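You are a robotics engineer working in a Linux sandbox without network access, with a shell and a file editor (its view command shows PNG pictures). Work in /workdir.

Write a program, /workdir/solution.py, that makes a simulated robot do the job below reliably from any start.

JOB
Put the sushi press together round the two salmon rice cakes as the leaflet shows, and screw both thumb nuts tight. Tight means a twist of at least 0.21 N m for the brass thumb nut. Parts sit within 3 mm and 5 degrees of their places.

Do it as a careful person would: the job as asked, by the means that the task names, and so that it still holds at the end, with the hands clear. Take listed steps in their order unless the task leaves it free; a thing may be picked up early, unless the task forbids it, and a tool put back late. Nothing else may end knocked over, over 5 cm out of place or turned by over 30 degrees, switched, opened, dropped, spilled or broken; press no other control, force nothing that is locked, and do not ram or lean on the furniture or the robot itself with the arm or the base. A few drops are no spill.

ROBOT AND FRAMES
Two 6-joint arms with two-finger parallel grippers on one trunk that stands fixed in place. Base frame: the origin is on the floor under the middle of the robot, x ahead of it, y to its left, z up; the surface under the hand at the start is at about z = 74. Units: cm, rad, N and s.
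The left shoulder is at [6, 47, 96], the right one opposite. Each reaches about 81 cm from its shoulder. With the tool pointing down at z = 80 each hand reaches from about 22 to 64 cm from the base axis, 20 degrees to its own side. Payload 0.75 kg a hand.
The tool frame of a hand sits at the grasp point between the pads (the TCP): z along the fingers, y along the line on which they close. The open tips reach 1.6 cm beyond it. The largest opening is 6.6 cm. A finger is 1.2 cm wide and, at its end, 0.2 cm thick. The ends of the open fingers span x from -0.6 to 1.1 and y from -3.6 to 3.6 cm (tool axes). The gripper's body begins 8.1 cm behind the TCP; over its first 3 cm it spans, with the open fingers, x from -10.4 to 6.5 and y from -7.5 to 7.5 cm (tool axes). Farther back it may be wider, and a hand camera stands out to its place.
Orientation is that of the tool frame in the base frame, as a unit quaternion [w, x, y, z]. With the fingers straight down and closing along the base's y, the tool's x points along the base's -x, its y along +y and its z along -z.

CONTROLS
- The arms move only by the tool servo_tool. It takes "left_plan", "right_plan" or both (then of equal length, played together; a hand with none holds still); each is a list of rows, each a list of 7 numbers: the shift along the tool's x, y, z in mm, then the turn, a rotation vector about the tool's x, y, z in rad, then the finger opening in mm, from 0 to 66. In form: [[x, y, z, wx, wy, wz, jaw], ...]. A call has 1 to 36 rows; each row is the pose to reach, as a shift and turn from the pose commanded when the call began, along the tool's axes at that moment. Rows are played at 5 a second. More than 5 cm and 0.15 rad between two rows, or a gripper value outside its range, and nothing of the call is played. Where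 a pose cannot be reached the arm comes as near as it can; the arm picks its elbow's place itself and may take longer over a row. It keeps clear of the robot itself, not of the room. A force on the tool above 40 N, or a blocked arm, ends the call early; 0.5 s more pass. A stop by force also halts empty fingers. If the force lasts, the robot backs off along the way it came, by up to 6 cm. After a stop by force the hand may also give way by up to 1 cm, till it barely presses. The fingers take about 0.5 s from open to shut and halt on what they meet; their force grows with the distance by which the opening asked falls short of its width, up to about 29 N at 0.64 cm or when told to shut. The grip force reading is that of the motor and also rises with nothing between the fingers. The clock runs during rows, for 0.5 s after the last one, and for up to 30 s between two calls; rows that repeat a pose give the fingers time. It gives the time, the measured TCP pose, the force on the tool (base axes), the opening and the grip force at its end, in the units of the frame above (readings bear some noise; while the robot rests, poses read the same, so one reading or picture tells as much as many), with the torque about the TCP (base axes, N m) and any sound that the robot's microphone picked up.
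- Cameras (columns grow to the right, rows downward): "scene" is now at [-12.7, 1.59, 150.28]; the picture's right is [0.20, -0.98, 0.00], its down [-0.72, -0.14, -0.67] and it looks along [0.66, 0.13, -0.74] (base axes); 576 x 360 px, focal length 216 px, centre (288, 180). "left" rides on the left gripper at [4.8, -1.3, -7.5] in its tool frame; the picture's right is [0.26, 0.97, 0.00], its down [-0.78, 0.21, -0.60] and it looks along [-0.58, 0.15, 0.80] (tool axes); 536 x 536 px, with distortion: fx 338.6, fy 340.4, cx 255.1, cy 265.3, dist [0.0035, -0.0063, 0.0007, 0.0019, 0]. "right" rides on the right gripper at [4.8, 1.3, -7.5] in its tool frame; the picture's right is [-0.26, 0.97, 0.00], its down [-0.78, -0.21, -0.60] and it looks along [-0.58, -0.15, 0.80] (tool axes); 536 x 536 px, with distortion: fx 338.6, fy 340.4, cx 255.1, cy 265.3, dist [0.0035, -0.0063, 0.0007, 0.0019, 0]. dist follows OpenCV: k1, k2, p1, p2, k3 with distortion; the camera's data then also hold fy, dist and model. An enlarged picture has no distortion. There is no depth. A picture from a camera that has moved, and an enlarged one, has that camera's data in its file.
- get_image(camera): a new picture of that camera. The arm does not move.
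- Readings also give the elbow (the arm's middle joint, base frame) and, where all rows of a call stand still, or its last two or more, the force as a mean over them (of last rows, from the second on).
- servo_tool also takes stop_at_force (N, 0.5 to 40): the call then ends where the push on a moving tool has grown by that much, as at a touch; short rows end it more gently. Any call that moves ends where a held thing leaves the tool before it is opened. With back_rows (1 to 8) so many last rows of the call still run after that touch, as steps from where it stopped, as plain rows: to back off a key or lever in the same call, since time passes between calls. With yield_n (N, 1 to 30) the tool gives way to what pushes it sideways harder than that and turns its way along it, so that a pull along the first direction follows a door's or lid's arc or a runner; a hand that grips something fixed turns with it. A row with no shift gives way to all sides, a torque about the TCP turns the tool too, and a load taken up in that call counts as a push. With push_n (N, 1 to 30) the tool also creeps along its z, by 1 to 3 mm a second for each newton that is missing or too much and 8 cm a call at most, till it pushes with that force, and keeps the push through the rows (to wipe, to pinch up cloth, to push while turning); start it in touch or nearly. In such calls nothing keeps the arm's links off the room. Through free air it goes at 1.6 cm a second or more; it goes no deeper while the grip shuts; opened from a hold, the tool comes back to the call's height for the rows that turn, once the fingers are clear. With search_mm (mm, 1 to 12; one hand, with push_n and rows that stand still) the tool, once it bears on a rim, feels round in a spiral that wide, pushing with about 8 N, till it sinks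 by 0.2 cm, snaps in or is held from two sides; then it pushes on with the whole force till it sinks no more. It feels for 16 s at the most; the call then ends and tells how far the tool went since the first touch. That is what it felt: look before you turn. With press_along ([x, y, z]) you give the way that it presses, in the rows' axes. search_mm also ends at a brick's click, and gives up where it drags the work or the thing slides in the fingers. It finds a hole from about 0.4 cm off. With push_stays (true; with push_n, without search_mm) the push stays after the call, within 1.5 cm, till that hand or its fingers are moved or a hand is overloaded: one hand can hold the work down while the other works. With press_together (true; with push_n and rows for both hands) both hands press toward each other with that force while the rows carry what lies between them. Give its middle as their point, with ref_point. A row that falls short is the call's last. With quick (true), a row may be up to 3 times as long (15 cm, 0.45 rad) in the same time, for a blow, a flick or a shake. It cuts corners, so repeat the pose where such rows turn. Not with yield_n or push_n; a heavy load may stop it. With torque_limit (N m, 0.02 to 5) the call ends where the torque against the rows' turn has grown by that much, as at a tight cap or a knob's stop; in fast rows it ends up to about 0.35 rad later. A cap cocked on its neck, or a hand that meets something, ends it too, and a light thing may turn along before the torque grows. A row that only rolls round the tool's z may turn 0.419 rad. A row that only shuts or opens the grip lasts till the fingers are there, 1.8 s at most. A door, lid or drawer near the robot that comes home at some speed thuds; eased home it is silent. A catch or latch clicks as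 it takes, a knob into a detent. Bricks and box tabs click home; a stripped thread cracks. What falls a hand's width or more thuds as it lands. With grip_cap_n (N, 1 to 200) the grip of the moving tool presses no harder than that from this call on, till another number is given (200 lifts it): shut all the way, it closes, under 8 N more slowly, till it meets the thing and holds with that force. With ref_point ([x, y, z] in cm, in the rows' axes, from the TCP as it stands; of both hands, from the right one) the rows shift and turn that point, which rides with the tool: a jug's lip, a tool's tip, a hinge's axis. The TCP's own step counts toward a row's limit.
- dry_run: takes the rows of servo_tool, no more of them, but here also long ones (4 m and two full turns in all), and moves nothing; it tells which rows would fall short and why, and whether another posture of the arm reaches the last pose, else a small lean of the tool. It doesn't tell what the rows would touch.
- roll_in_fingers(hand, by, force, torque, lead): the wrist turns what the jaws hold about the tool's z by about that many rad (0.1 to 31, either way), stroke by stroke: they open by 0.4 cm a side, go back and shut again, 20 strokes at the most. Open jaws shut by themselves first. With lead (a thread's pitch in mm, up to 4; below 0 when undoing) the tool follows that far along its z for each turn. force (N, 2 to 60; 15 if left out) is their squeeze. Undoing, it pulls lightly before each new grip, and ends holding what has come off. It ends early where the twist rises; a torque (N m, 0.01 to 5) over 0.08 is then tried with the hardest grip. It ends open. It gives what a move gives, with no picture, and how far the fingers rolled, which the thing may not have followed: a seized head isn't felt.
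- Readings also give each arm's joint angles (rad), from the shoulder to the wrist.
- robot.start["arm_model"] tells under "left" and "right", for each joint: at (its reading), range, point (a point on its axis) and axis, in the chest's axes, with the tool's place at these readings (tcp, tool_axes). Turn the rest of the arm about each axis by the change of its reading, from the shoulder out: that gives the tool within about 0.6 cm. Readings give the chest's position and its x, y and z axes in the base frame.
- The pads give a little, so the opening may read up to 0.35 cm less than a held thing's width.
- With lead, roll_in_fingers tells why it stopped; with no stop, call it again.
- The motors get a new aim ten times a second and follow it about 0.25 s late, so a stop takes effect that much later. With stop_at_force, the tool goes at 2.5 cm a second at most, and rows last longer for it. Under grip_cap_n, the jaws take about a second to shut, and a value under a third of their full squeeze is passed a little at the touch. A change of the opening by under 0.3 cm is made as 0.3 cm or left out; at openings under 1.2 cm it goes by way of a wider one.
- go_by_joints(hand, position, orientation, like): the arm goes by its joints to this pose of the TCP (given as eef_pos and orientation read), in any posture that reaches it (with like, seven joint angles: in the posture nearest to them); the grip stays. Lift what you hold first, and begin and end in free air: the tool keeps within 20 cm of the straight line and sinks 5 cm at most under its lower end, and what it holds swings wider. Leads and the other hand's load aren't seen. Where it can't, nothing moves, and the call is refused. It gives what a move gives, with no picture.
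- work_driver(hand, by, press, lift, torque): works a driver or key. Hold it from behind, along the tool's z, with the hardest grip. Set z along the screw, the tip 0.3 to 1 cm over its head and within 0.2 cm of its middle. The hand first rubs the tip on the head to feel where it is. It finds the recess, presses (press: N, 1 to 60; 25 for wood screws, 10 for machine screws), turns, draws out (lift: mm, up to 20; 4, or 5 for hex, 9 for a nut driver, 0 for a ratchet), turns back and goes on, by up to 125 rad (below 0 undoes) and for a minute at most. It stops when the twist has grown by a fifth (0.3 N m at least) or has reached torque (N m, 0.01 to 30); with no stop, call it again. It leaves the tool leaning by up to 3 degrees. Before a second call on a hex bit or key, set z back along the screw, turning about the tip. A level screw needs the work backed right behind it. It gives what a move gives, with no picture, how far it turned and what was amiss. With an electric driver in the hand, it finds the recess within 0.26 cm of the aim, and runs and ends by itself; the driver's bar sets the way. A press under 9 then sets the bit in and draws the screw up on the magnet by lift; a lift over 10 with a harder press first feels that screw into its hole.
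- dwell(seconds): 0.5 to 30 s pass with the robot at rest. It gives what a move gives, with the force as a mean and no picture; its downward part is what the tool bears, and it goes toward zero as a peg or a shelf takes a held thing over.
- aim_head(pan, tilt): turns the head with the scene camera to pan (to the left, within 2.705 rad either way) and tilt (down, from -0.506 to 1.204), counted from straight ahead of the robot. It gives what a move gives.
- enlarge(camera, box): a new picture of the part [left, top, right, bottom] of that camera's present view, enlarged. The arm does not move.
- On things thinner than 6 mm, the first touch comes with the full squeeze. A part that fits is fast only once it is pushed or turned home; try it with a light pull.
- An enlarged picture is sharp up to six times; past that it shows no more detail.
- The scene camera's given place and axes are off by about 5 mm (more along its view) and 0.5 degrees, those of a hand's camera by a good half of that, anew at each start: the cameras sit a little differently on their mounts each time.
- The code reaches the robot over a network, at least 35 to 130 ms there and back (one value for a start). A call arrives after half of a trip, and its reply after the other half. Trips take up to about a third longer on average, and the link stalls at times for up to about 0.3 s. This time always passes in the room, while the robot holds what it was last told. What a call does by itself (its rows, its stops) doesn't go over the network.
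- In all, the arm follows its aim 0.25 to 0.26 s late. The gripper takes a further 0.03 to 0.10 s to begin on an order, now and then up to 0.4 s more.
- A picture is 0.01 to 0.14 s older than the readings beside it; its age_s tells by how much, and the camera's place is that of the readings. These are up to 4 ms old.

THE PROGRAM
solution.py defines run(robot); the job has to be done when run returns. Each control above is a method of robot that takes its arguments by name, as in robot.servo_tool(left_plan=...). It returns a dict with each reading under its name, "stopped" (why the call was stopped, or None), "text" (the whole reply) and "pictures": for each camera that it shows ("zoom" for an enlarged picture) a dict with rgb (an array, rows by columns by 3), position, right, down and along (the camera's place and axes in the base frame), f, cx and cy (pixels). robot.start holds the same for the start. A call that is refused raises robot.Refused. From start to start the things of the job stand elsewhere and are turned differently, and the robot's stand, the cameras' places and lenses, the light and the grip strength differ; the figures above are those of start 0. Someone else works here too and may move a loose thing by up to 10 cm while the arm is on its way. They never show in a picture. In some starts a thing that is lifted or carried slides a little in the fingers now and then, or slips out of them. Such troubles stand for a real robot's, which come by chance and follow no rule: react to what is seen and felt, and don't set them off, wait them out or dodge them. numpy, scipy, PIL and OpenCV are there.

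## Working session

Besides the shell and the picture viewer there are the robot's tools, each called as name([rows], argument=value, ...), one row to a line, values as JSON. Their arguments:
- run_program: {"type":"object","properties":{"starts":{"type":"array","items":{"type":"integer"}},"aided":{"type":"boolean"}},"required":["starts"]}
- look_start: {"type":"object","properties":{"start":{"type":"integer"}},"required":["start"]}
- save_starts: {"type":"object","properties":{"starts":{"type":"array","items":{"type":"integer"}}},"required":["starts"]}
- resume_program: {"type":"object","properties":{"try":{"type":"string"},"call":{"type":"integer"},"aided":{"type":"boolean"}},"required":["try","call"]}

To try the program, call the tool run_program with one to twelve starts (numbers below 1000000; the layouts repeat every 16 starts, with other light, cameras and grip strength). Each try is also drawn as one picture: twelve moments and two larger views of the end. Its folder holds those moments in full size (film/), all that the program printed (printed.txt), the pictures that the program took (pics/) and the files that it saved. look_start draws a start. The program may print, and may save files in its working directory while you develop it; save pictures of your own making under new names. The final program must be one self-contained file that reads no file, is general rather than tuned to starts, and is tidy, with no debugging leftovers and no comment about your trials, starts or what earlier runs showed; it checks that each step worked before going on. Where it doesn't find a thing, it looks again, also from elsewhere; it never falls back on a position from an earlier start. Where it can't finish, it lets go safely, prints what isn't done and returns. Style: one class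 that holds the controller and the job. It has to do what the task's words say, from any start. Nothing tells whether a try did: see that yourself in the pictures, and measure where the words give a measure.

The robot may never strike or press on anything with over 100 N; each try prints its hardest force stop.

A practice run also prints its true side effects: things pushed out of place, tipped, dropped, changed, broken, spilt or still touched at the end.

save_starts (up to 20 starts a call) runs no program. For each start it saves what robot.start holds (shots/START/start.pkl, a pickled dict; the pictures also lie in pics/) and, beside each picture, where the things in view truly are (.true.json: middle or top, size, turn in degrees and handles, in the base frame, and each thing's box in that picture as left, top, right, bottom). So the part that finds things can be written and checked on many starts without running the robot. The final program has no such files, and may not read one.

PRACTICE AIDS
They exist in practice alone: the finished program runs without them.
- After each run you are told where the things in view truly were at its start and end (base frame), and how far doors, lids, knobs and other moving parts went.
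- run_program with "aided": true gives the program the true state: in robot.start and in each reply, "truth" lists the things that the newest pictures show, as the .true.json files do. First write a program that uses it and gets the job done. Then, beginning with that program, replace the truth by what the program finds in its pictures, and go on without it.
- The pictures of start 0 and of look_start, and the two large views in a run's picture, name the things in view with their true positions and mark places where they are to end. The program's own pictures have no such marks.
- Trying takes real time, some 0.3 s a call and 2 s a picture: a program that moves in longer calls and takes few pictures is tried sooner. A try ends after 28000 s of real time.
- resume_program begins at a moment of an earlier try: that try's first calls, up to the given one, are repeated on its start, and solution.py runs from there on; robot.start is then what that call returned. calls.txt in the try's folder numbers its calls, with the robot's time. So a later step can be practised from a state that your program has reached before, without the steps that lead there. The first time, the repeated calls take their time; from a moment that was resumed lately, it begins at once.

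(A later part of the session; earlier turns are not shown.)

```bash
cd /workdir; ls dev; wc -l dev/p*.py; cat solution.py; ps aux | head -20
```

```text
D.pkl
__pycache__
colfit.py
colours.pkl
dbg.py
devjob.py
dim2.py
dimfit.py
ed.py
lib0.py
mont.py
nt.sh
old
p1_geom.py
p2_see.py
p3_find.py
p4_arm.py
p5_plan.py
p6_job.py
rep.sh
res.sh
t_acc.py
t_col.py
t_find.py
t_lag.py
t_map.py
t_plan.py
t_sim.py
x_an.py
x_c2.py
x_c3.py
x_c4.py
x_c5.py
x_cake.py
x_nut.py
x_step.py
x_truth.py
  316 dev/p1_geom.py
  321 dev/p2_see.py
  126 dev/p3_find.py
  130 dev/p4_arm.py
  215 dev/p5_plan.py
  584 dev/p6_job.py
 1692 total
import sys; sys.path.insert(0,'/workdir/dev')
from devjob import run
USER       PID %CPU %MEM    VSZ   RSS TTY      STAT START   TIME COMMAND
root         1  0.4  0.3  65956 13552 ?        S<Ll 12:26   0:54 /process_api --firecracker-init --addr 0.0.0.0:2024 --max-ws-buffer-size 32768 --block-local-connections --log-vsock-port 5002 --control-vsock-port 5001 --listen-vsock-port 2024 --tcp-readiness-only --auth-required
root         2  0.0  0.0      0     0 ?        S    12:26   0:00 [kthreadd]
root         3  0.0  0.0      0     0 ?        S    12:26   0:00 [pool_workqueue_release]
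root         4  0.0  0.0      0     0 ?        I<   12:26   0:00 [kworker/R-rcu_gp]
root         5  0.0  0.0      0     0 ?        I<   12:26   0:00 [kworker/R-sync_wq]
root         6  0.0  0.0      0     0 ?        I<   12:26   0:00 [kworker/R-kvfree_rcu_reclaim]
root         7  0.0  0.0      0     0 ?        I<   12:26   0:00 [kworker/R-slub_flushwq]
root         8  0.0  0.0      0     0 ?        I<   12:26   0:00 [kworker/R-netns]
root        10  0.0  0.0      0     0 ?        I<   12:26   0:00 [kworker/0:0H-kblockd]
root        13  0.0  0.0      0     0 ?        I<   12:26   0:00 [kworker/R-mm_percpu_wq]
root        14  0.0  0.0      0     0 ?        S    12:26   0:00 [ksoftirqd/0]
root        15  0.0  0.0      0     0 ?        I    12:26   0:01 [rcu_preempt]
root        16  0.0  0.0      0     0 ?        S    12:26   0:00 [rcu_exp_par_gp_kthread_worker/0]
root        17  0.0  0.0      0     0 ?        S    12:26   0:00 [rcu_exp_gp_kthread_worker]
root        18  0.0  0.0      0     0 ?        S    12:26   0:00 [migration/0]
root        19  0.0  0.0      0     0 ?        I<   12:26   0:00 [kworker/R-vmap_drain]
root        20  0.0  0.0      0     0 ?        I<   12:26   0:00 [kworker/R-vmap_drain_helpers]
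root        21  0.0  0.0      0     0 ?        S    12:26   0:00 [cpuhp/0]
root        22  0.0  0.0      0     0 ?        S    12:26   0:00 [cpuhp/1]
```

```bash
cd /workdir/dev; cat p1_geom.py p2_see.py
```

```text
"""Assembles the sushi press with two arms.

Every part has a small 3-D model. The head camera finds the parts, and the hand cameras refine their
poses by fitting the models' edges to the pictures. One hand carries a part while the other watches it,
so that each part is lined up by what is seen and not by the joint readings. Units: cm, rad, N.
"""
from itertools import combinations, product
from types import SimpleNamespace as Record

import cv2
import numpy as np
from scipy.spatial import ConvexHull
from scipy.spatial.transform import Rotation

# ---------------------------------------------------------------- poses

TABLE_Z = 74.0
TABLE_FRONT = 22.5
X, Y, Z = np.eye(3)


def turn(rotvec):
    return cv2.Rodrigues(np.asarray(rotvec, float))[0]


def rotvec_of(R):
    return Rotation.from_matrix(R[:3, :3]).as_rotvec()


def pose(p=(0, 0, 0), R=None):
    T = np.eye(4)
    T[:3, 3] = p
    if R is not None:
        T[:3, :3] = R
    return T


def flat_pose(x, y, yaw, z=TABLE_Z):
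    return pose((x, y, z), turn(Z * yaw))


def inverse(T):
    return pose(-T[:3, :3].T @ T[:3, 3], T[:3, :3].T)


def carry(T, points):
    return np.asarray(points) @ T[:3, :3].T + T[:3, 3]


def shifted(T, shift):
    return pose(T[:3, 3] + shift, T[:3, :3])


def nudged(T, step, pivot=None):
    """T turned about pivot (else its origin) by step[3:] and shifted by step[:3], in world axes."""
    R, pivot = turn(step[3:]), T[:3, 3] if pivot is None else pivot
    return pose(pivot + R @ (T[:3, 3] - pivot) + step[:3], R @ T[:3, :3])


def difference(A, B):
    """The step that nudged() needs to bring B to A."""
    return np.r_[A[:3, 3] - B[:3, 3], rotvec_of(A[:3, :3] @ B[:3, :3].T)]


def line_of_poses(waypoints, step, swing=0.1):
    """Poses along straight lines between the waypoints, the first one left out."""
    poses = []
    for A, B in zip(waypoints, waypoints[1:]):
        whole = difference(B, A)
        count = int(np.ceil(max(length(whole[:3]) / step, length(whole[3:]) / swing) - 1e-6))
        poses += [nudged(A, whole * (i + 1) / count) for i in range(count)]
    return poses or [waypoints[-1]]


def yaw_of(T):
    return np.arctan2(T[1, 0], T[0, 0])


def wrap(angle, period=2 * np.pi):
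    return (angle + period / 2) % period - period / 2


def unit(v):
    v = np.asarray(v, float)
    return v / np.maximum(np.linalg.norm(v, axis=-1, keepdims=True), 1e-9)


def length(v):
    return float(np.linalg.norm(v))


# ---------------------------------------------------------------- models

GREY, PINE, CHERRY, LEAF, SALMON, BLUE, BRASS, BLACK, PAPER, STEEL, RICE = range(11)
CORNER, MARK, BARREL = range(3)
MOST_PLANES = 14

BASE_TOP, GROOVE_Y, GROOVE_FLOOR, LEAF_X = 2.35, 3.2, 1.75, 3.2
POST_X, POST_RADIUS, POST_SHOULDER, STUD_TOP = 11.21, 0.85, 9.2, 12.6
SLOT_X, BOARD_THICKNESS, LONG_HEIGHT, SHORT_HEIGHT = 6.41, 1.21, 4.79, 4.18
CAKE_SIDE, CAKE_HEIGHT, KNOB_RADIUS, BAR_WIDTH, BAR_HEIGHT = 4.72, 3.2, 1.29, 3.0, 1.58
NUT_RADIUS, NUT_HEIGHT, NUT_SEAT, THREAD_LENGTH, THREAD_PITCH = 1.46, 1.6, 10.93, 0.77, 0.125
TIP_X, TIP_Z, FULL_OPENING = 0.39, 1.49, 6.6


def edge_rows(a, b, n1, n2, material, kind=CORNER, radius=0.0, beyond=-1):
    """Points along the edge a-b, with the two faces' normals (for a mark: the face's, and the way out)."""
    a, b = np.asarray(a, float), np.asarray(b, float)
    count = max(1, round(length(b - a) / 0.2))
    shares = (np.arange(count) + 0.5) / count
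    rest = np.r_[unit(b - a), n1, n2, radius, kind, material, beyond, length(b - a) / count]
    return np.c_[a + shares[:, None] * (b - a), np.tile(rest, (count, 1))]


def sides(outline):
    """Start, end and outward normal of each side of an anticlockwise outline."""
    a = np.asarray(outline, float)
    b = np.roll(a, -1, axis=0)
    return a, b, unit(b - a)[:, ::-1] * [1, -1]


def oblong(x0, x1, y0, y1):
    return [(x0, y0), (x1, y0), (x1, y1), (x0, y1)]


def ring(x, radius, count):
    angles = np.arange(count) * 2 * np.pi / count
    return np.c_[x + radius * np.cos(angles), radius * np.sin(angles)]


def hull(corners, material):
    """A convex solid: its planes, and its edges as two corners with the normals of the faces that meet there."""
    corners = np.asarray(corners, float)
    planes = np.unique(ConvexHull(corners).equations.round(6) + 0.0, axis=0) * [1, 1, 1, -1]
    touch = np.abs(corners @ planes[:, :3].T - planes[:, 3]) < 1e-3
    edges = [(corners[i], corners[j], *planes[touch[i] & touch[j], :3][:2])
             for i, j in combinations(range(len(corners)), 2) if np.sum(touch[i] & touch[j]) > 1]
    return Record(corners=corners, planes=planes, edges=edges, material=material)


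def prism(outline, low, high, material, axes=(X, Y, Z)):
    flat = np.asarray(outline, float) @ axes[:2]
    return hull(np.r_[flat + low * axes[2], flat + high * axes[2]], material)


def prism_edges(outline, low, high, material, radius=0.0, axes=(X, Y, Z), upright=True):
    a, b, normals = (part @ axes[:2] for part in sides(outline))
    rows = []
    for i in range(len(a)):
        for level, cap in ((low, -axes[2]), (high, axes[2])):
            rows.append(edge_rows(a[i] + level * axes[2], b[i] + level * axes[2], cap, normals[i], material, radius=radius))
        if upright and normals[i - 1] @ (b[i] - a[i]) < 0:
            rows.append(edge_rows(a[i] + low * axes[2], a[i] + high * axes[2], normals[i - 1], normals[i], material,
                                  radius=radius))
    return rows


def mark_edges(outline, level, material, beyond, face=Z):
    """The outline of a patch or a hole on a level face. A hole has the material of what lies beyond it."""
    return [edge_rows((*a, level), (*b, level), face, (*normal, 0), material, MARK, beyond=beyond)
            for a, b, normal in zip(*sides(outline))]


def barrel_edges(x, radius, low, high, material):
    return [edge_rows((x, 0, start), (x, 0, end), X, Y, material, BARREL, radius)
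            for start, end in ((low, high), (high, low))]


def model(solids, edges=(), symmetry=np.pi):
    """Solids for hiding and touching, and edges for matching with pictures."""
    rows = np.concatenate([np.zeros((0, 17)), *edges])
    skin = np.concatenate([np.linspace(a, b, 2 + int(length(b - a) / 0.7)) for s in solids for a, b, *_ in s.edges])
    low, high = skin.min(axis=0), skin.max(axis=0)
    return Record(solids=solids, planes=np.array([np.resize(s.planes, (MOST_PLANES, 4)) for s in solids]),
                  materials=np.array([s.material for s in solids]), skin=np.unique(skin.round(2), axis=0),
                  low=low, high=high, middle=(low + high) / 2, reach=length(high - low) / 2, symmetry=symmetry,
                  point=rows[:, 0:3], tangent=rows[:, 3:6], n1=rows[:, 6:9], n2=rows[:, 9:12], radius=rows[:, 12],
                  kind=rows[:, 13].astype(int), material=rows[:, 14].astype(int), beyond=rows[:, 15].astype(int),
                  span=rows[:, 16])


def base_model():
    plate = oblong(-13.5, 13.5, -6, 6)
    solids, edges = [prism(plate, 0, BASE_TOP, CHERRY)], prism_edges(plate, 0.05, BASE_TOP - 0.08, CHERRY, 0.03)
    for side in (-1, 1):
        post, leaf = side * POST_X, oblong(side * LEAF_X - 2.4, side * LEAF_X + 2.4, -2.42, 2.42)
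        solids += [prism(leaf, BASE_TOP - 0.2, BASE_TOP + 0.005, LEAF),
                   prism(ring(post, POST_RADIUS, 8), BASE_TOP, POST_SHOULDER, STEEL),
                   prism(ring(post, 0.38, 8), POST_SHOULDER, STUD_TOP, STEEL)]
        edges += mark_edges(leaf, BASE_TOP, LEAF, CHERRY)
        edges += mark_edges(oblong(-9, 9, side * GROOVE_Y - 0.78, side * GROOVE_Y + 0.78), BASE_TOP, CHERRY, CHERRY)
        edges += barrel_edges(post, POST_RADIUS, BASE_TOP + 1, POST_SHOULDER, STEEL)
        edges += barrel_edges(post, 0.37, POST_SHOULDER + 0.3, STUD_TOP - 0.2, STEEL)
        edges += prism_edges(ring(post, POST_RADIUS, 16), 0, POST_SHOULDER, STEEL, upright=False)[1::2]
        edges += prism_edges(ring(post, 0.31, 12), 0, STUD_TOP, STEEL, upright=False)[1::2]
    return model(solids, edges)


def board_model(half, height, slots, depth, slots_up):
    axes, slot, chamfer, thick = (X, Z, Y), 0.655, 0.16, BOARD_THICKNESS / 2
    outline, ends = [(-half, 0), (half, 0), (half, height)], [half]
    for x in sorted(slots, reverse=True):
        outline += [(x + slot + chamfer, height), (x + slot, height - chamfer), (x + slot, height - depth),
                    (x - slot, height - depth), (x - slot, height - chamfer), (x - slot - chamfer, height)]
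        ends += [x + slot, x - slot]
    outline.append((-half, height))
    ends.append(-half)
    pieces = [oblong(-half, half, 0, height - depth)]
    pieces += [oblong(ends[i + 1], ends[i], 0, height) for i in range(0, len(ends), 2)]
    if not slots_up:
        outline, *pieces = ([(x, height - z) for x, z in reversed(shape)] for shape in [outline, *pieces])
    return model([prism(piece, -thick, thick, PINE, axes) for piece in pieces],
                 prism_edges(outline, -thick, thick, PINE, 0.04, axes))


def bar_model():
    plank = oblong(-13, 13, -BAR_WIDTH / 2, BAR_WIDTH / 2)
    edges = prism_edges(plank, 0, BAR_HEIGHT, CHERRY, 0.03)
    for x, (level, face) in product((-POST_X, POST_X), ((0, -Z), (BAR_HEIGHT, Z))):
        edges += mark_edges(ring(x, 0.48, 16), level, CHERRY, CHERRY, face)
    return model([prism(plank, 0, BAR_HEIGHT, CHERRY)], edges)


def block_model():
    square, plate, top = oblong(-2.5, 2.5, -2.5, 2.5), 1.19, 3.5
    return model([prism(square, 0, plate, PINE), prism(ring(0, KNOB_RADIUS, 12), plate, top, CHERRY)],
                 prism_edges(square, 0, plate, PINE, 0.04) + barrel_edges(0, KNOB_RADIUS, plate, top - 0.1, CHERRY)
                 + prism_edges(ring(0, KNOB_RADIUS, 32), plate, top, CHERRY, 0.03, upright=False), np.pi / 2)


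def cake_model(size=(CAKE_SIDE, CAKE_SIDE)):
    salmon, rice = (oblong(-x, x, -y, y) for x, y in (np.array(size) / 2, np.minimum(np.add(size, 0.14), CAKE_SIDE) / 2))
    level, grains = CAKE_HEIGHT - 0.49, prism_edges(rice, 0.2, CAKE_HEIGHT - 0.8, RICE, 0.1)
    return model([prism(rice, 0, level, RICE), prism(salmon, level, CAKE_HEIGHT, SALMON)],
                 prism_edges(salmon, level, CAKE_HEIGHT, SALMON, 0.15) + grains[0::3] + grains[2::3], np.pi / 2)


def nut_model():
    boss = 0.3
    return model([prism(ring(0, NUT_RADIUS, 12), 0, NUT_HEIGHT, BRASS)],
                 prism_edges(ring(0, NUT_RADIUS, 36), boss, NUT_HEIGHT, BRASS, upright=False)
                 + barrel_edges(0, NUT_RADIUS, boss, NUT_HEIGHT, BRASS)
                 + mark_edges(ring(0, 0.4, 16), NUT_HEIGHT, BRASS, BRASS), 0.0)


def finger_model(side):
    """A wedge in the tool's frame, with the inside of its tip at y = 0."""
    def section(back):
        return [(x, side * y, TIP_Z - back) for x in (TIP_X - 0.495 - 0.36 * back, TIP_X + 0.495 + 0.188 * back)
                for y in (0.1 * back, 0.176 + 0.484 * back)]

    root = [(x, side * y, TIP_Z - 9) for x in (-3, 3) for y in (0.9, 2.7)]
    return model([hull(section(0) + section(4.8), BLACK), hull(section(4.8) + root, BLACK)],
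                 [edge_rows(*edge, BLACK) for edge in hull(section(0) + section(2.5), BLACK).edges
                  if max(edge[0][2], edge[1][2]) > 0])


def palm_model():
    boxes = [(-2.6, 2.6, -7.5, 7.5, -11.3, -7.8), (-3.6, 3.2, -3.2, 3.2, -22, -10), (-11, -3, -2.3, 2.3, -14.7, -9.3),
             (2, 6.6, -2.2, 2.2, -10, -7.6)]
    return model([prism(oblong(*box[:4]), *box[4:], BLACK) for box in boxes])


def plain_model(outline, low, high, material, radius=0.0, axes=(X, Y, Z)):
    return model([prism(outline, low, high, material, axes)], prism_edges(outline, low, high, material, radius, axes))


MODELS = {
    "base": base_model(), "bar": bar_model(), "block": block_model(), "cake": cake_model(), "nut": nut_model(),
    "long board": board_model(8.78, LONG_HEIGHT, (-SLOT_X, 0, SLOT_X), 2.18, True),
    "short board": board_model(5.37, SHORT_HEIGHT, (-GROOVE_Y, GROOVE_Y), 2.12, False),
    "platter": plain_model(oblong(-8.25, 8.25, -3.9, 3.9), 0, 0.8, BLUE, 0.15),
    "leaflet": plain_model([(-9.65, 0), (9.65, 0), (0, 26.5)], -21, 21, PAPER, axes=(Y, Z, X)),
    "finger+": finger_model(1), "finger-": finger_model(-1), "palm": palm_model(),
}


def new_thing(name, T):
    return Record(name=name, model=MODELS[name], T=T, seat=None, sunk=0.0, tight=False, support=0.0, seen=0)


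def middle_of(thing):
    return carry(thing.T, thing.model.middle)


def gripper_things(T, opening):
    return [new_thing(name, T @ pose(Y * side * opening / 2))
            for name, side in (("finger+", 1), ("finger-", -1), ("palm", 0))]


def bulk(things):
    """The things as one obstacle: points on their edges, and the planes of their solids."""
    planes = []
    for thing in things:
        normals = thing.model.planes[..., :3] @ thing.T[:3, :3].T
        planes.append(np.dstack([normals, thing.model.planes[..., 3] + normals @ thing.T[:3, 3]]))
    corners = [carry(thing.T, solid.corners) for thing in things for solid in thing.model.solids]
    return Record(points=np.concatenate([carry(thing.T, thing.model.skin) for thing in things]),
                  planes=np.concatenate(planes), low=np.array([c.min(axis=0) for c in corners]),
                  high=np.array([c.max(axis=0) for c in corners]))


def gap_to_points(body, points, far):
    gap = far
    points = points[np.all((points > body.low.min(axis=0) - far) & (points < body.high.max(axis=0) + far), axis=1)]
    if len(points):
        for i in np.flatnonzero(np.all((body.low < points.max(axis=0) + far) & (body.high > points.min(axis=0) - far), axis=1)):
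            gap = min(gap, np.min(np.max(body.planes[i, :, :3] @ points.T - body.planes[i, :, 3:], axis=0)))
    return gap


def gap_between(mover, T, fixed, far=3.0, table=True):
    """The least distance, up to far, from a bulk at pose T to a fixed bulk and the table."""
    points = carry(T, mover.points)
    gap = min(gap_to_points(fixed, points, far), gap_to_points(mover, carry(inverse(T), fixed.points), far))
    return min(gap, points[:, 2].min() - TABLE_Z) if table else gap
from p1_geom import *  # DEV
# ---------------------------------------------------------------- pictures

# For each colour: mean, spread and correlations of log(R/G), log(B/G) and log brightness, against the table's grey.
COLOURS = [
    (GREY, (0.0, 0.0, -0.1), (0.03, 0.03, 0.25), (-0.5, 0.0, 0.0)),
    (PINE, (0.14, -0.21, 0.0), (0.035, 0.048, 0.35), (-0.6, -0.25, 0.4)),
    (CHERRY, (0.36, -0.24, -0.5), (0.055, 0.055, 0.32), (-0.65, 0.05, 0.25)),
    (LEAF, (-0.38, -0.6, -0.38), (0.07, 0.09, 0.25), (0.6, 0.2, 0.2)),
    (SALMON, (0.47, -0.34, 0.04), (0.11, 0.11, 0.18), (-0.88, -0.6, 0.55)),
    (SALMON, (0.58, -0.43, -0.75), (0.055, 0.06, 0.28), (-0.6, 0.3, 0.2)),
    (BLUE, (-0.15, 0.27, -0.62), (0.06, 0.06, 0.28), (-0.8, 0.3, -0.25)),
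    (BRASS, (0.17, -0.52, -0.38), (0.04, 0.1, 0.33), (-0.5, 0.2, 0.1)),
    (BLACK, (0.01, 0.0, -1.2), (0.05, 0.045, 0.27), (-0.4, 0.0, 0.0)),
    (PAPER, (0.03, -0.01, 0.38), (0.03, 0.03, 0.11), (-0.5, 0.0, 0.0)),
< truncated lines 332-364 >
...w_view(picture, camera):
    """A picture freed of distortion. camera.T is where it is believed to have been taken from."""
    K = np.array([[picture["f"], 0, picture["cx"]], [0, picture.get("fy", picture["f"]), picture["cy"]], [0, 0, 1]])
    rgb = picture["rgb"].astype(np.float32)
    if np.any(picture.get("dist", 0)):
        maps = cv2.initUndistortRectifyMap(K, np.array(picture["dist"], float), None, K, rgb.shape[1::-1], cv2.CV_32FC1)
        rgb = cv2.remap(rgb, *maps, cv2.INTER_LINEAR, borderMode=cv2.BORDER_REPLICATE)
    return Record(camera=camera, focal=np.diag(K)[:2], centre=K[:2, 2] - 0.5, size=np.array(rgb.shape[1::-1]),
                  rgb=cv2.GaussianBlur(rgb, (0, 0), 0.7), odds=None)


def project(view, points):
    """Pixels and depths of world points."""
    local = (points - view.camera.T[:3, 3]) @ view.camera.T[:3, :3]
    return local[..., :2] / np.maximum(local[..., 2:], 0.5) * view.focal + view.centre, local[..., 2]


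def rays(view, pixels):
    local = (np.asarray(pixels, float) - view.centre) / view.focal
    return np.concatenate([local, np.ones_like(local[..., :1])], axis=-1) @ view.camera.T[:3, :3].T


def on_level(view, pixels, z):
    eye, way = view.camera.T[:3, 3], rays(view, pixels)
    return eye + way * ((z - eye[2]) / np.minimum(way[..., 2:], -1e-3))


def in_picture(view, pixels, margin=0):
    return np.all((pixels >= margin) & (pixels <= view.size - 1 - margin), axis=-1)


def odds_at(view, material, pixels):
    at = np.clip(np.rint(pixels), 0, view.size - 1).astype(int)
    return view.odds[material, at[..., 1], at[..., 0]]


def table_white(view, things, known=None):
    """The colour of the bare table in this picture, or the known one where too little of it shows."""
    grid = np.stack(np.meshgrid(np.arange(4, view.size[0], 12), np.arange(4, view.size[1], 12)), axis=-1).reshape(-1, 2)
    spots = on_level(view, grid, TABLE_Z)
    bare = (spots[:, 0] > TABLE_FRONT + 2) & (spots[:, 0] < 80) & (np.abs(spots[:, 1]) < 55)
    bare &= np.isinf(first_hit(view.camera.T[:3, 3], spots, things)[0])
    seen = view.rgb[grid[bare, 1], grid[bare, 0]]
    if known is None:
        known = np.median(seen[seen.sum(axis=1) > 0.6 * np.percentile(seen.sum(axis=1), 75)], axis=0)
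    white = known
    for tolerance in (0.15, 0.08):
        features = colour_features(seen, white)
        like = (np.abs(features[:, :2]).max(axis=1) < tolerance) & (features[:, 2] > -0.5)
        if like.sum() < 60:
            return known
        white = np.median(seen[like], axis=0)
    return white


def first_hit(eye, targets, things, inset=0.0):
    """Where each ray from eye through a target first meets a thing (1 is the target), and the material there.

    The things count as smaller by inset, which may differ from thing to thing (rows) and from ray to ray.
    """
    nearest, material = np.full(len(targets), np.inf), np.full(len(targets), GREY)
    ways = unit(targets - eye)
    for thing, shrink in zip(things, np.broadcast_to(inset, (len(things), len(targets)))):
        shape, middle = thing.model, middle_of(thing) - eye
        near = np.flatnonzero(middle @ middle - (ways @ middle) ** 2 < shape.reach ** 2)
        if not len(near):
            continue
        planes = shape.planes[:, :max(len(s.planes) for s in shape.solids)]
        rate = planes[..., :3] @ ((targets[near] - eye) @ thing.T[:3, :3]).T
        rate[np.abs(rate) < 1e-9] = 1e-9
        cross = ((planes[..., 3] - planes[..., :3] @ carry(inverse(thing.T), eye))[..., None] - shrink[near]) / rate
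        enter, leave = np.where(rate < 0, cross, -np.inf).max(axis=1), np.where(rate > 0, cross, np.inf).min(axis=1)
        enter[(enter >= leave) | (enter < 0.05)] = np.inf
        which, reach = enter.argmin(axis=0), enter.min(axis=0)
        closer = reach < nearest[near]
        nearest[near[closer]], material[near[closer]] = reach[closer], shape.materials[which[closer]]
    return nearest, material


def dot(a, b):
    return np.einsum("ij,ij->i", a, b)


def visible_edges(view, subjects, things, spacing=5.0):
    """Points on the edges of the subjects that should show, with the materials inside and outside of them."""
    def joined(key, convert=lambda thing, values: values):
        return np.concatenate([convert(thing, getattr(thing.model, key)) for thing in subjects])

    eye = view.camera.T[:3, 3]
    owner = np.repeat(np.arange(len(subjects)), [len(thing.model.point) for thing in subjects])
    point = joined("point", lambda thing, values: carry(thing.T, values))
    pixel, depth = project(view, point)
    ahead = (depth > 2) & in_picture(view, pixel, -20)
    owner, point = owner[ahead], point[ahead]
    tangent, n1, n2 = (joined(key, lambda thing, values: values @ thing.T[:3, :3].T)[ahead] for key in ("tangent", "n1", "n2"))
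    radius, kind, material, beyond, span = (joined(key)[ahead] for key in ("radius", "kind", "material", "beyond", "span"))
    sight = unit(eye - point)
    face1, face2, bend = dot(n1, sight), dot(n2, sight), dot(n1, n2)
    corner, mark, barrel = (kind == k for k in (CORNER, MARK, BARREL))
    crease = corner & (face1 > 0) & (face2 > 0)
    across = unit(np.cross(tangent, sight))
    lit = np.where((n1[:, 2] > n2[:, 2])[:, None], n2 - n1, n1 - n2)
    outward = np.where(mark[:, None], n2, np.where(crease[:, None], lit, n1 + n2))
    across *= np.where(barrel | (dot(across, outward) > 0), 1, -1)[:, None]
    point = point - (corner * radius / (1 + bend + 1e-6))[:, None] * (n1 + n2)
    point += radius[:, None] * np.where(crease[:, None], unit(n1 + n2), across)
    pixel, depth = project(view, point)
    run = project(view, point + tangent * span[:, None])[0] - pixel
    shown = barrel | (mark & (face1 > 0.15)) | (corner & (np.maximum(face1, face2) > 0))
    shown &= ~crease | ((np.minimum(face1, face2) > 0.15) & (bend < 0.5) & (material != BLACK))
    shown &= in_picture(view, pixel, 4)
    passed = np.floor(np.cumsum(np.linalg.norm(run, axis=1) * shown) / spacing)
    keep = np.flatnonzero(shown & (np.diff(passed, prepend=-1) > 0))
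    own = np.array([[thing is subject for subject in subjects] for thing in things])[:, owner[keep]]
    keep = keep[first_hit(eye, point[keep], things, np.where(own, 0.06, -0.2))[0] > 1 - 0.1 / depth[keep]]
    normal = unit(run[keep])[:, ::-1] * [1, -1]
    normal *= np.sign(dot(normal, project(view, point[keep] + 0.05 * across[keep])[0] - pixel[keep]))[:, None]
    inside, outside = material[keep], first_hit(eye, eye + rays(view, pixel[keep] + 3 * normal), things)[1]
    outside = np.where(mark[keep], beyond[keep], np.where(crease[keep], inside, outside))
    step = np.where(mark[keep] & (inside == outside), 1, 0) - (crease & (np.abs(n1[:, 2] - n2[:, 2]) > 0.7))[keep]
    return Record(view=view, owner=owner[keep], point=point[keep], pixel=pixel[keep], normal=normal, inside=inside,
                  outside=outside, step=step, outline=(inside != outside) & (outside != BLACK) & (inside < STEEL))


def match_edges(edges, reach):
    """Gives each edge point the likeliest edge in the picture along its normal, and a weight for it."""
    view, steps = edges.view, np.arange(-reach - 4, reach + 5)
    line = (edges.pixel[:, None] + steps[:, None] * edges.normal[:, None]).astype(np.float32)
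    colour = np.sqrt(cv2.remap(view.rgb, line[..., 0], line[..., 1], cv2.INTER_LINEAR, borderMode=cv2.BORDER_REPLICATE))
    slope = colour[:, 4:-2] - colour[:, 2:-4]
    brighter = slope.sum(axis=2) * edges.step[:, None]
    strength = np.where(edges.step[:, None] != 0, np.maximum(brighter, 0) / 3 ** 0.5, np.linalg.norm(slope, axis=2))
    own, other = odds_at(view, edges.inside[:, None], line), odds_at(view, edges.outside[:, None], line)
    black = odds_at(view, BLACK, line) * ~np.isin(edges.inside, (STEEL, BLACK))[:, None]
    hole = (edges.step > 0)[:, None]
    own = np.where(hole, own + black, own)
    plain = ((edges.outside != edges.inside) & (edges.inside < STEEL))[:, None]
    other = np.where(plain, np.maximum(other, 0.5 * (1 - own) - 0.2 * black), other)
    suits = (own[:, :-8] + own[:, 1:-7] + own[:, 2:-6]) * (other[:, 6:-2] + other[:, 7:-1] + other[:, 8:]) / 9
    before, peak, after = strength[:, :-2], strength[:, 1:-1], strength[:, 2:]
    quality = (peak >= before) * (peak > after) * peak ** 2 / (peak ** 2 + 0.6 ** 2) * suits
    quality *= in_picture(view, line[:, 4:-4], 2) & (edges.outside != BLACK)[:, None]
    best = np.argmax(quality * np.sqrt(peak) * np.exp(-0.5 * (steps[4:-4] / (0.7 * reach)) ** 2), axis=1)
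    at = (np.arange(len(best)), best)
    fraction = 0.5 * (before[at] - after[at]) / np.minimum(before[at] - 2 * peak[at] + after[at], -1e-6)
    edges.found = edges.pixel + (best - reach + np.clip(fraction, -0.5, 0.5))[:, None] * edges.normal
    edges.weight = np.where(quality[at] > 0.1, quality[at], 0) * np.where(edges.inside == edges.outside, 0.5, 1.0)
    edges.hidden = (black[:, reach:reach + 9].max(axis=1) > 0.6) & ~hole[:, 0]


# ---------------------------------------------------------------- fitting models to pictures

def among(item, items):
    return any(item is other for other in items)


def without(items, *unwanted):
    return [item for item in items if not among(item, unwanted)]


def place(things, poses):
    for thing, T in zip(things, poses):
        thing.T = T


def covariance_of(spread, axes=np.eye(3)):
    both = np.kron(np.eye(2), axes)
    return both @ np.diag(np.square(spread) + 1e-10) @ both.T


def on_table(shift, swing):
    return covariance_of([shift, shift, 0, 0, 0, swing])


def freedom(bodies, pivot, covariance):
    """Lets cameras and things move as one, about a pivot, by about as much as the covariance says."""
    return Record(bodies=bodies, pivot=np.array(pivot), covariance=covariance, total=np.zeros(6))


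def use_freedom(free, step):
    for body in free.bodies:
        body.T = nudged(body.T, step, free.pivot + free.total[:3])
    free.total = free.total + step


def pixel_gain(edges, subjects, free, directions):
    """How far each edge point moves along a direction in the picture for each of a freedom's six steps."""
    view = edges.view
    pixel, depth = project(view, edges.point)
    gain = np.c_[directions * view.focal, -dot(directions, pixel - view.centre)] / depth[:, None] @ view.camera.T[:3, :3].T
    sign = np.array([among(thing, free.bodies) for thing in subjects], float)[edges.owner] - among(view.camera, free.bodies)
    return sign[:, None] * np.c_[gain, np.cross(edges.point - free.pivot - free.total[:3], gain)]


def align_coarsely(views, subjects, things, free):
    """Searches one freedom for the step that lays the outlines best on their colours."""
    parts = []
    for view in views:
        edges = visible_edges(view, subjects, things, 9.0)
        gain = np.stack([pixel_gain(edges, subjects, free, np.tile(axis, (len(edges.point), 1))) for axis in np.eye(2)], axis=1)
        use = np.flatnonzero(edges.outline & gain.any(axis=(1, 2)))
        use = use[::1 + len(use) // 100]
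        parts.append((view, edges.inside[use], edges.pixel[use], edges.normal[use], gain[use].reshape(-1, 6)))
    root, dice = np.linalg.cholesky(free.covariance), np.random.default_rng(0)
    best = np.zeros((1, 6))
    for scale, band in ((1.3, 7), (0.5, 5), (0.2, 4), (0.08, 3)):
        draws = np.r_[best, np.repeat(best, 600 // len(best), axis=0) + scale * dice.standard_normal((600, 6))]
        score = -0.5 * np.sum(draws ** 2, axis=1)
        for view, inside, pixel, normal, gain in parts:
            at = pixel + (draws @ root.T @ gain.T).reshape(len(draws), -1, 2)
            contrast = odds_at(view, inside, at - band * normal) - odds_at(view, inside, at + band * normal)
            score += np.sum(contrast * in_picture(view, at), axis=1)
        best = draws[np.argsort(-score)[:6]]
    use_freedom(free, root @ best[0])


def fit(views, subjects, things, freedoms, reaches=(9, 6, 4, 3)):
    """Uses the freedoms to lay the subjects' edges on those in the pictures.

    Each subject gets .seen, the number of its outline points that should show, and .support, the share of them found.
    """
    stiffness = np.zeros((6 * len(freedoms),) * 2)
    for i, free in enumerate(freedoms):
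        stiffness[6 * i:6 * i + 6, 6 * i:6 * i + 6] = np.linalg.inv(free.covariance)
    for reach in reaches:
        matches = [edges for edges in (visible_edges(view, subjects, things, 5.0 if reach < 6 else 8.0) for view in views)
                   if len(edges.point)]
        for edges in matches:
            match_edges(edges, reach)
            edges.gain = np.hstack([pixel_gain(edges, subjects, free, edges.normal) for free in freedoms])
            edges.noise = np.hypot(1.5, 0.06 * edges.view.focal[0] / project(edges.view, edges.point)[1])
            edges.miss = edges.offset = dot(edges.found - edges.pixel, edges.normal)
        for scale in (0.6, 0.45, 0.35, 0.25):
            normal, pull = stiffness.copy(), -stiffness @ np.concatenate([free.total for free in freedoms])
            for edges in matches:
                tolerance = np.maximum(scale * reach, 0.6 * edges.noise)
                weighted = edges.gain.T * (edges.weight / (1 + (edges.miss / tolerance) ** 2) ** 2 / edges.noise ** 2)
                normal, pull = normal + weighted @ edges.gain, pull + weighted @ edges.offset
            step = np.linalg.solve(normal, pull)
            for edges in matches:
                edges.miss = edges.offset - edges.gain @ step
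        for i, free in enumerate(freedoms):
            use_freedom(free, step[6 * i:6 * i + 6])
    remaining = np.linalg.inv(normal)
    for i, free in enumerate(freedoms):
        free.remaining = remaining[6 * i:6 * i + 6, 6 * i:6 * i + 6]
    found, expected = np.zeros((2, len(subjects)))
    for edges in matches:
        good = (edges.weight > 0.1) & (np.abs(edges.miss) < edges.noise)
        found += np.bincount(edges.owner, good & edges.outline, len(subjects))
        expected += np.bincount(edges.owner, (good | ~edges.hidden) & edges.outline, len(subjects))
    for thing, hits, count in zip(subjects, found, expected):
        thing.seen, thing.support = count, hits / max(count, 1)
    return matches


def track(views, group, things, pivot, covariance):
    """Finds things that move as one near their poses, searching farther where the first doesn't show there.

    Gives a freedom for a last fit.
    """
    start, tried = [thing.T for thing in group], []
    for scale in (0, 1, 3):
        place(group, start)
        free = freedom(group, pivot, covariance * max(scale, 1) ** 2)
        if scale:
            align_coarsely(views, group, things, free)
        fit(views, group, things, [free], (9, 6, 4))
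        tried.append((group[0].support - 0.04 * scale, [thing.T for thing in group], free))
        if group[0].support > 0.85:
            break
    _, poses, free = max(tried, key=lambda entry: entry[0])
    place(group, poses)
    return free
```

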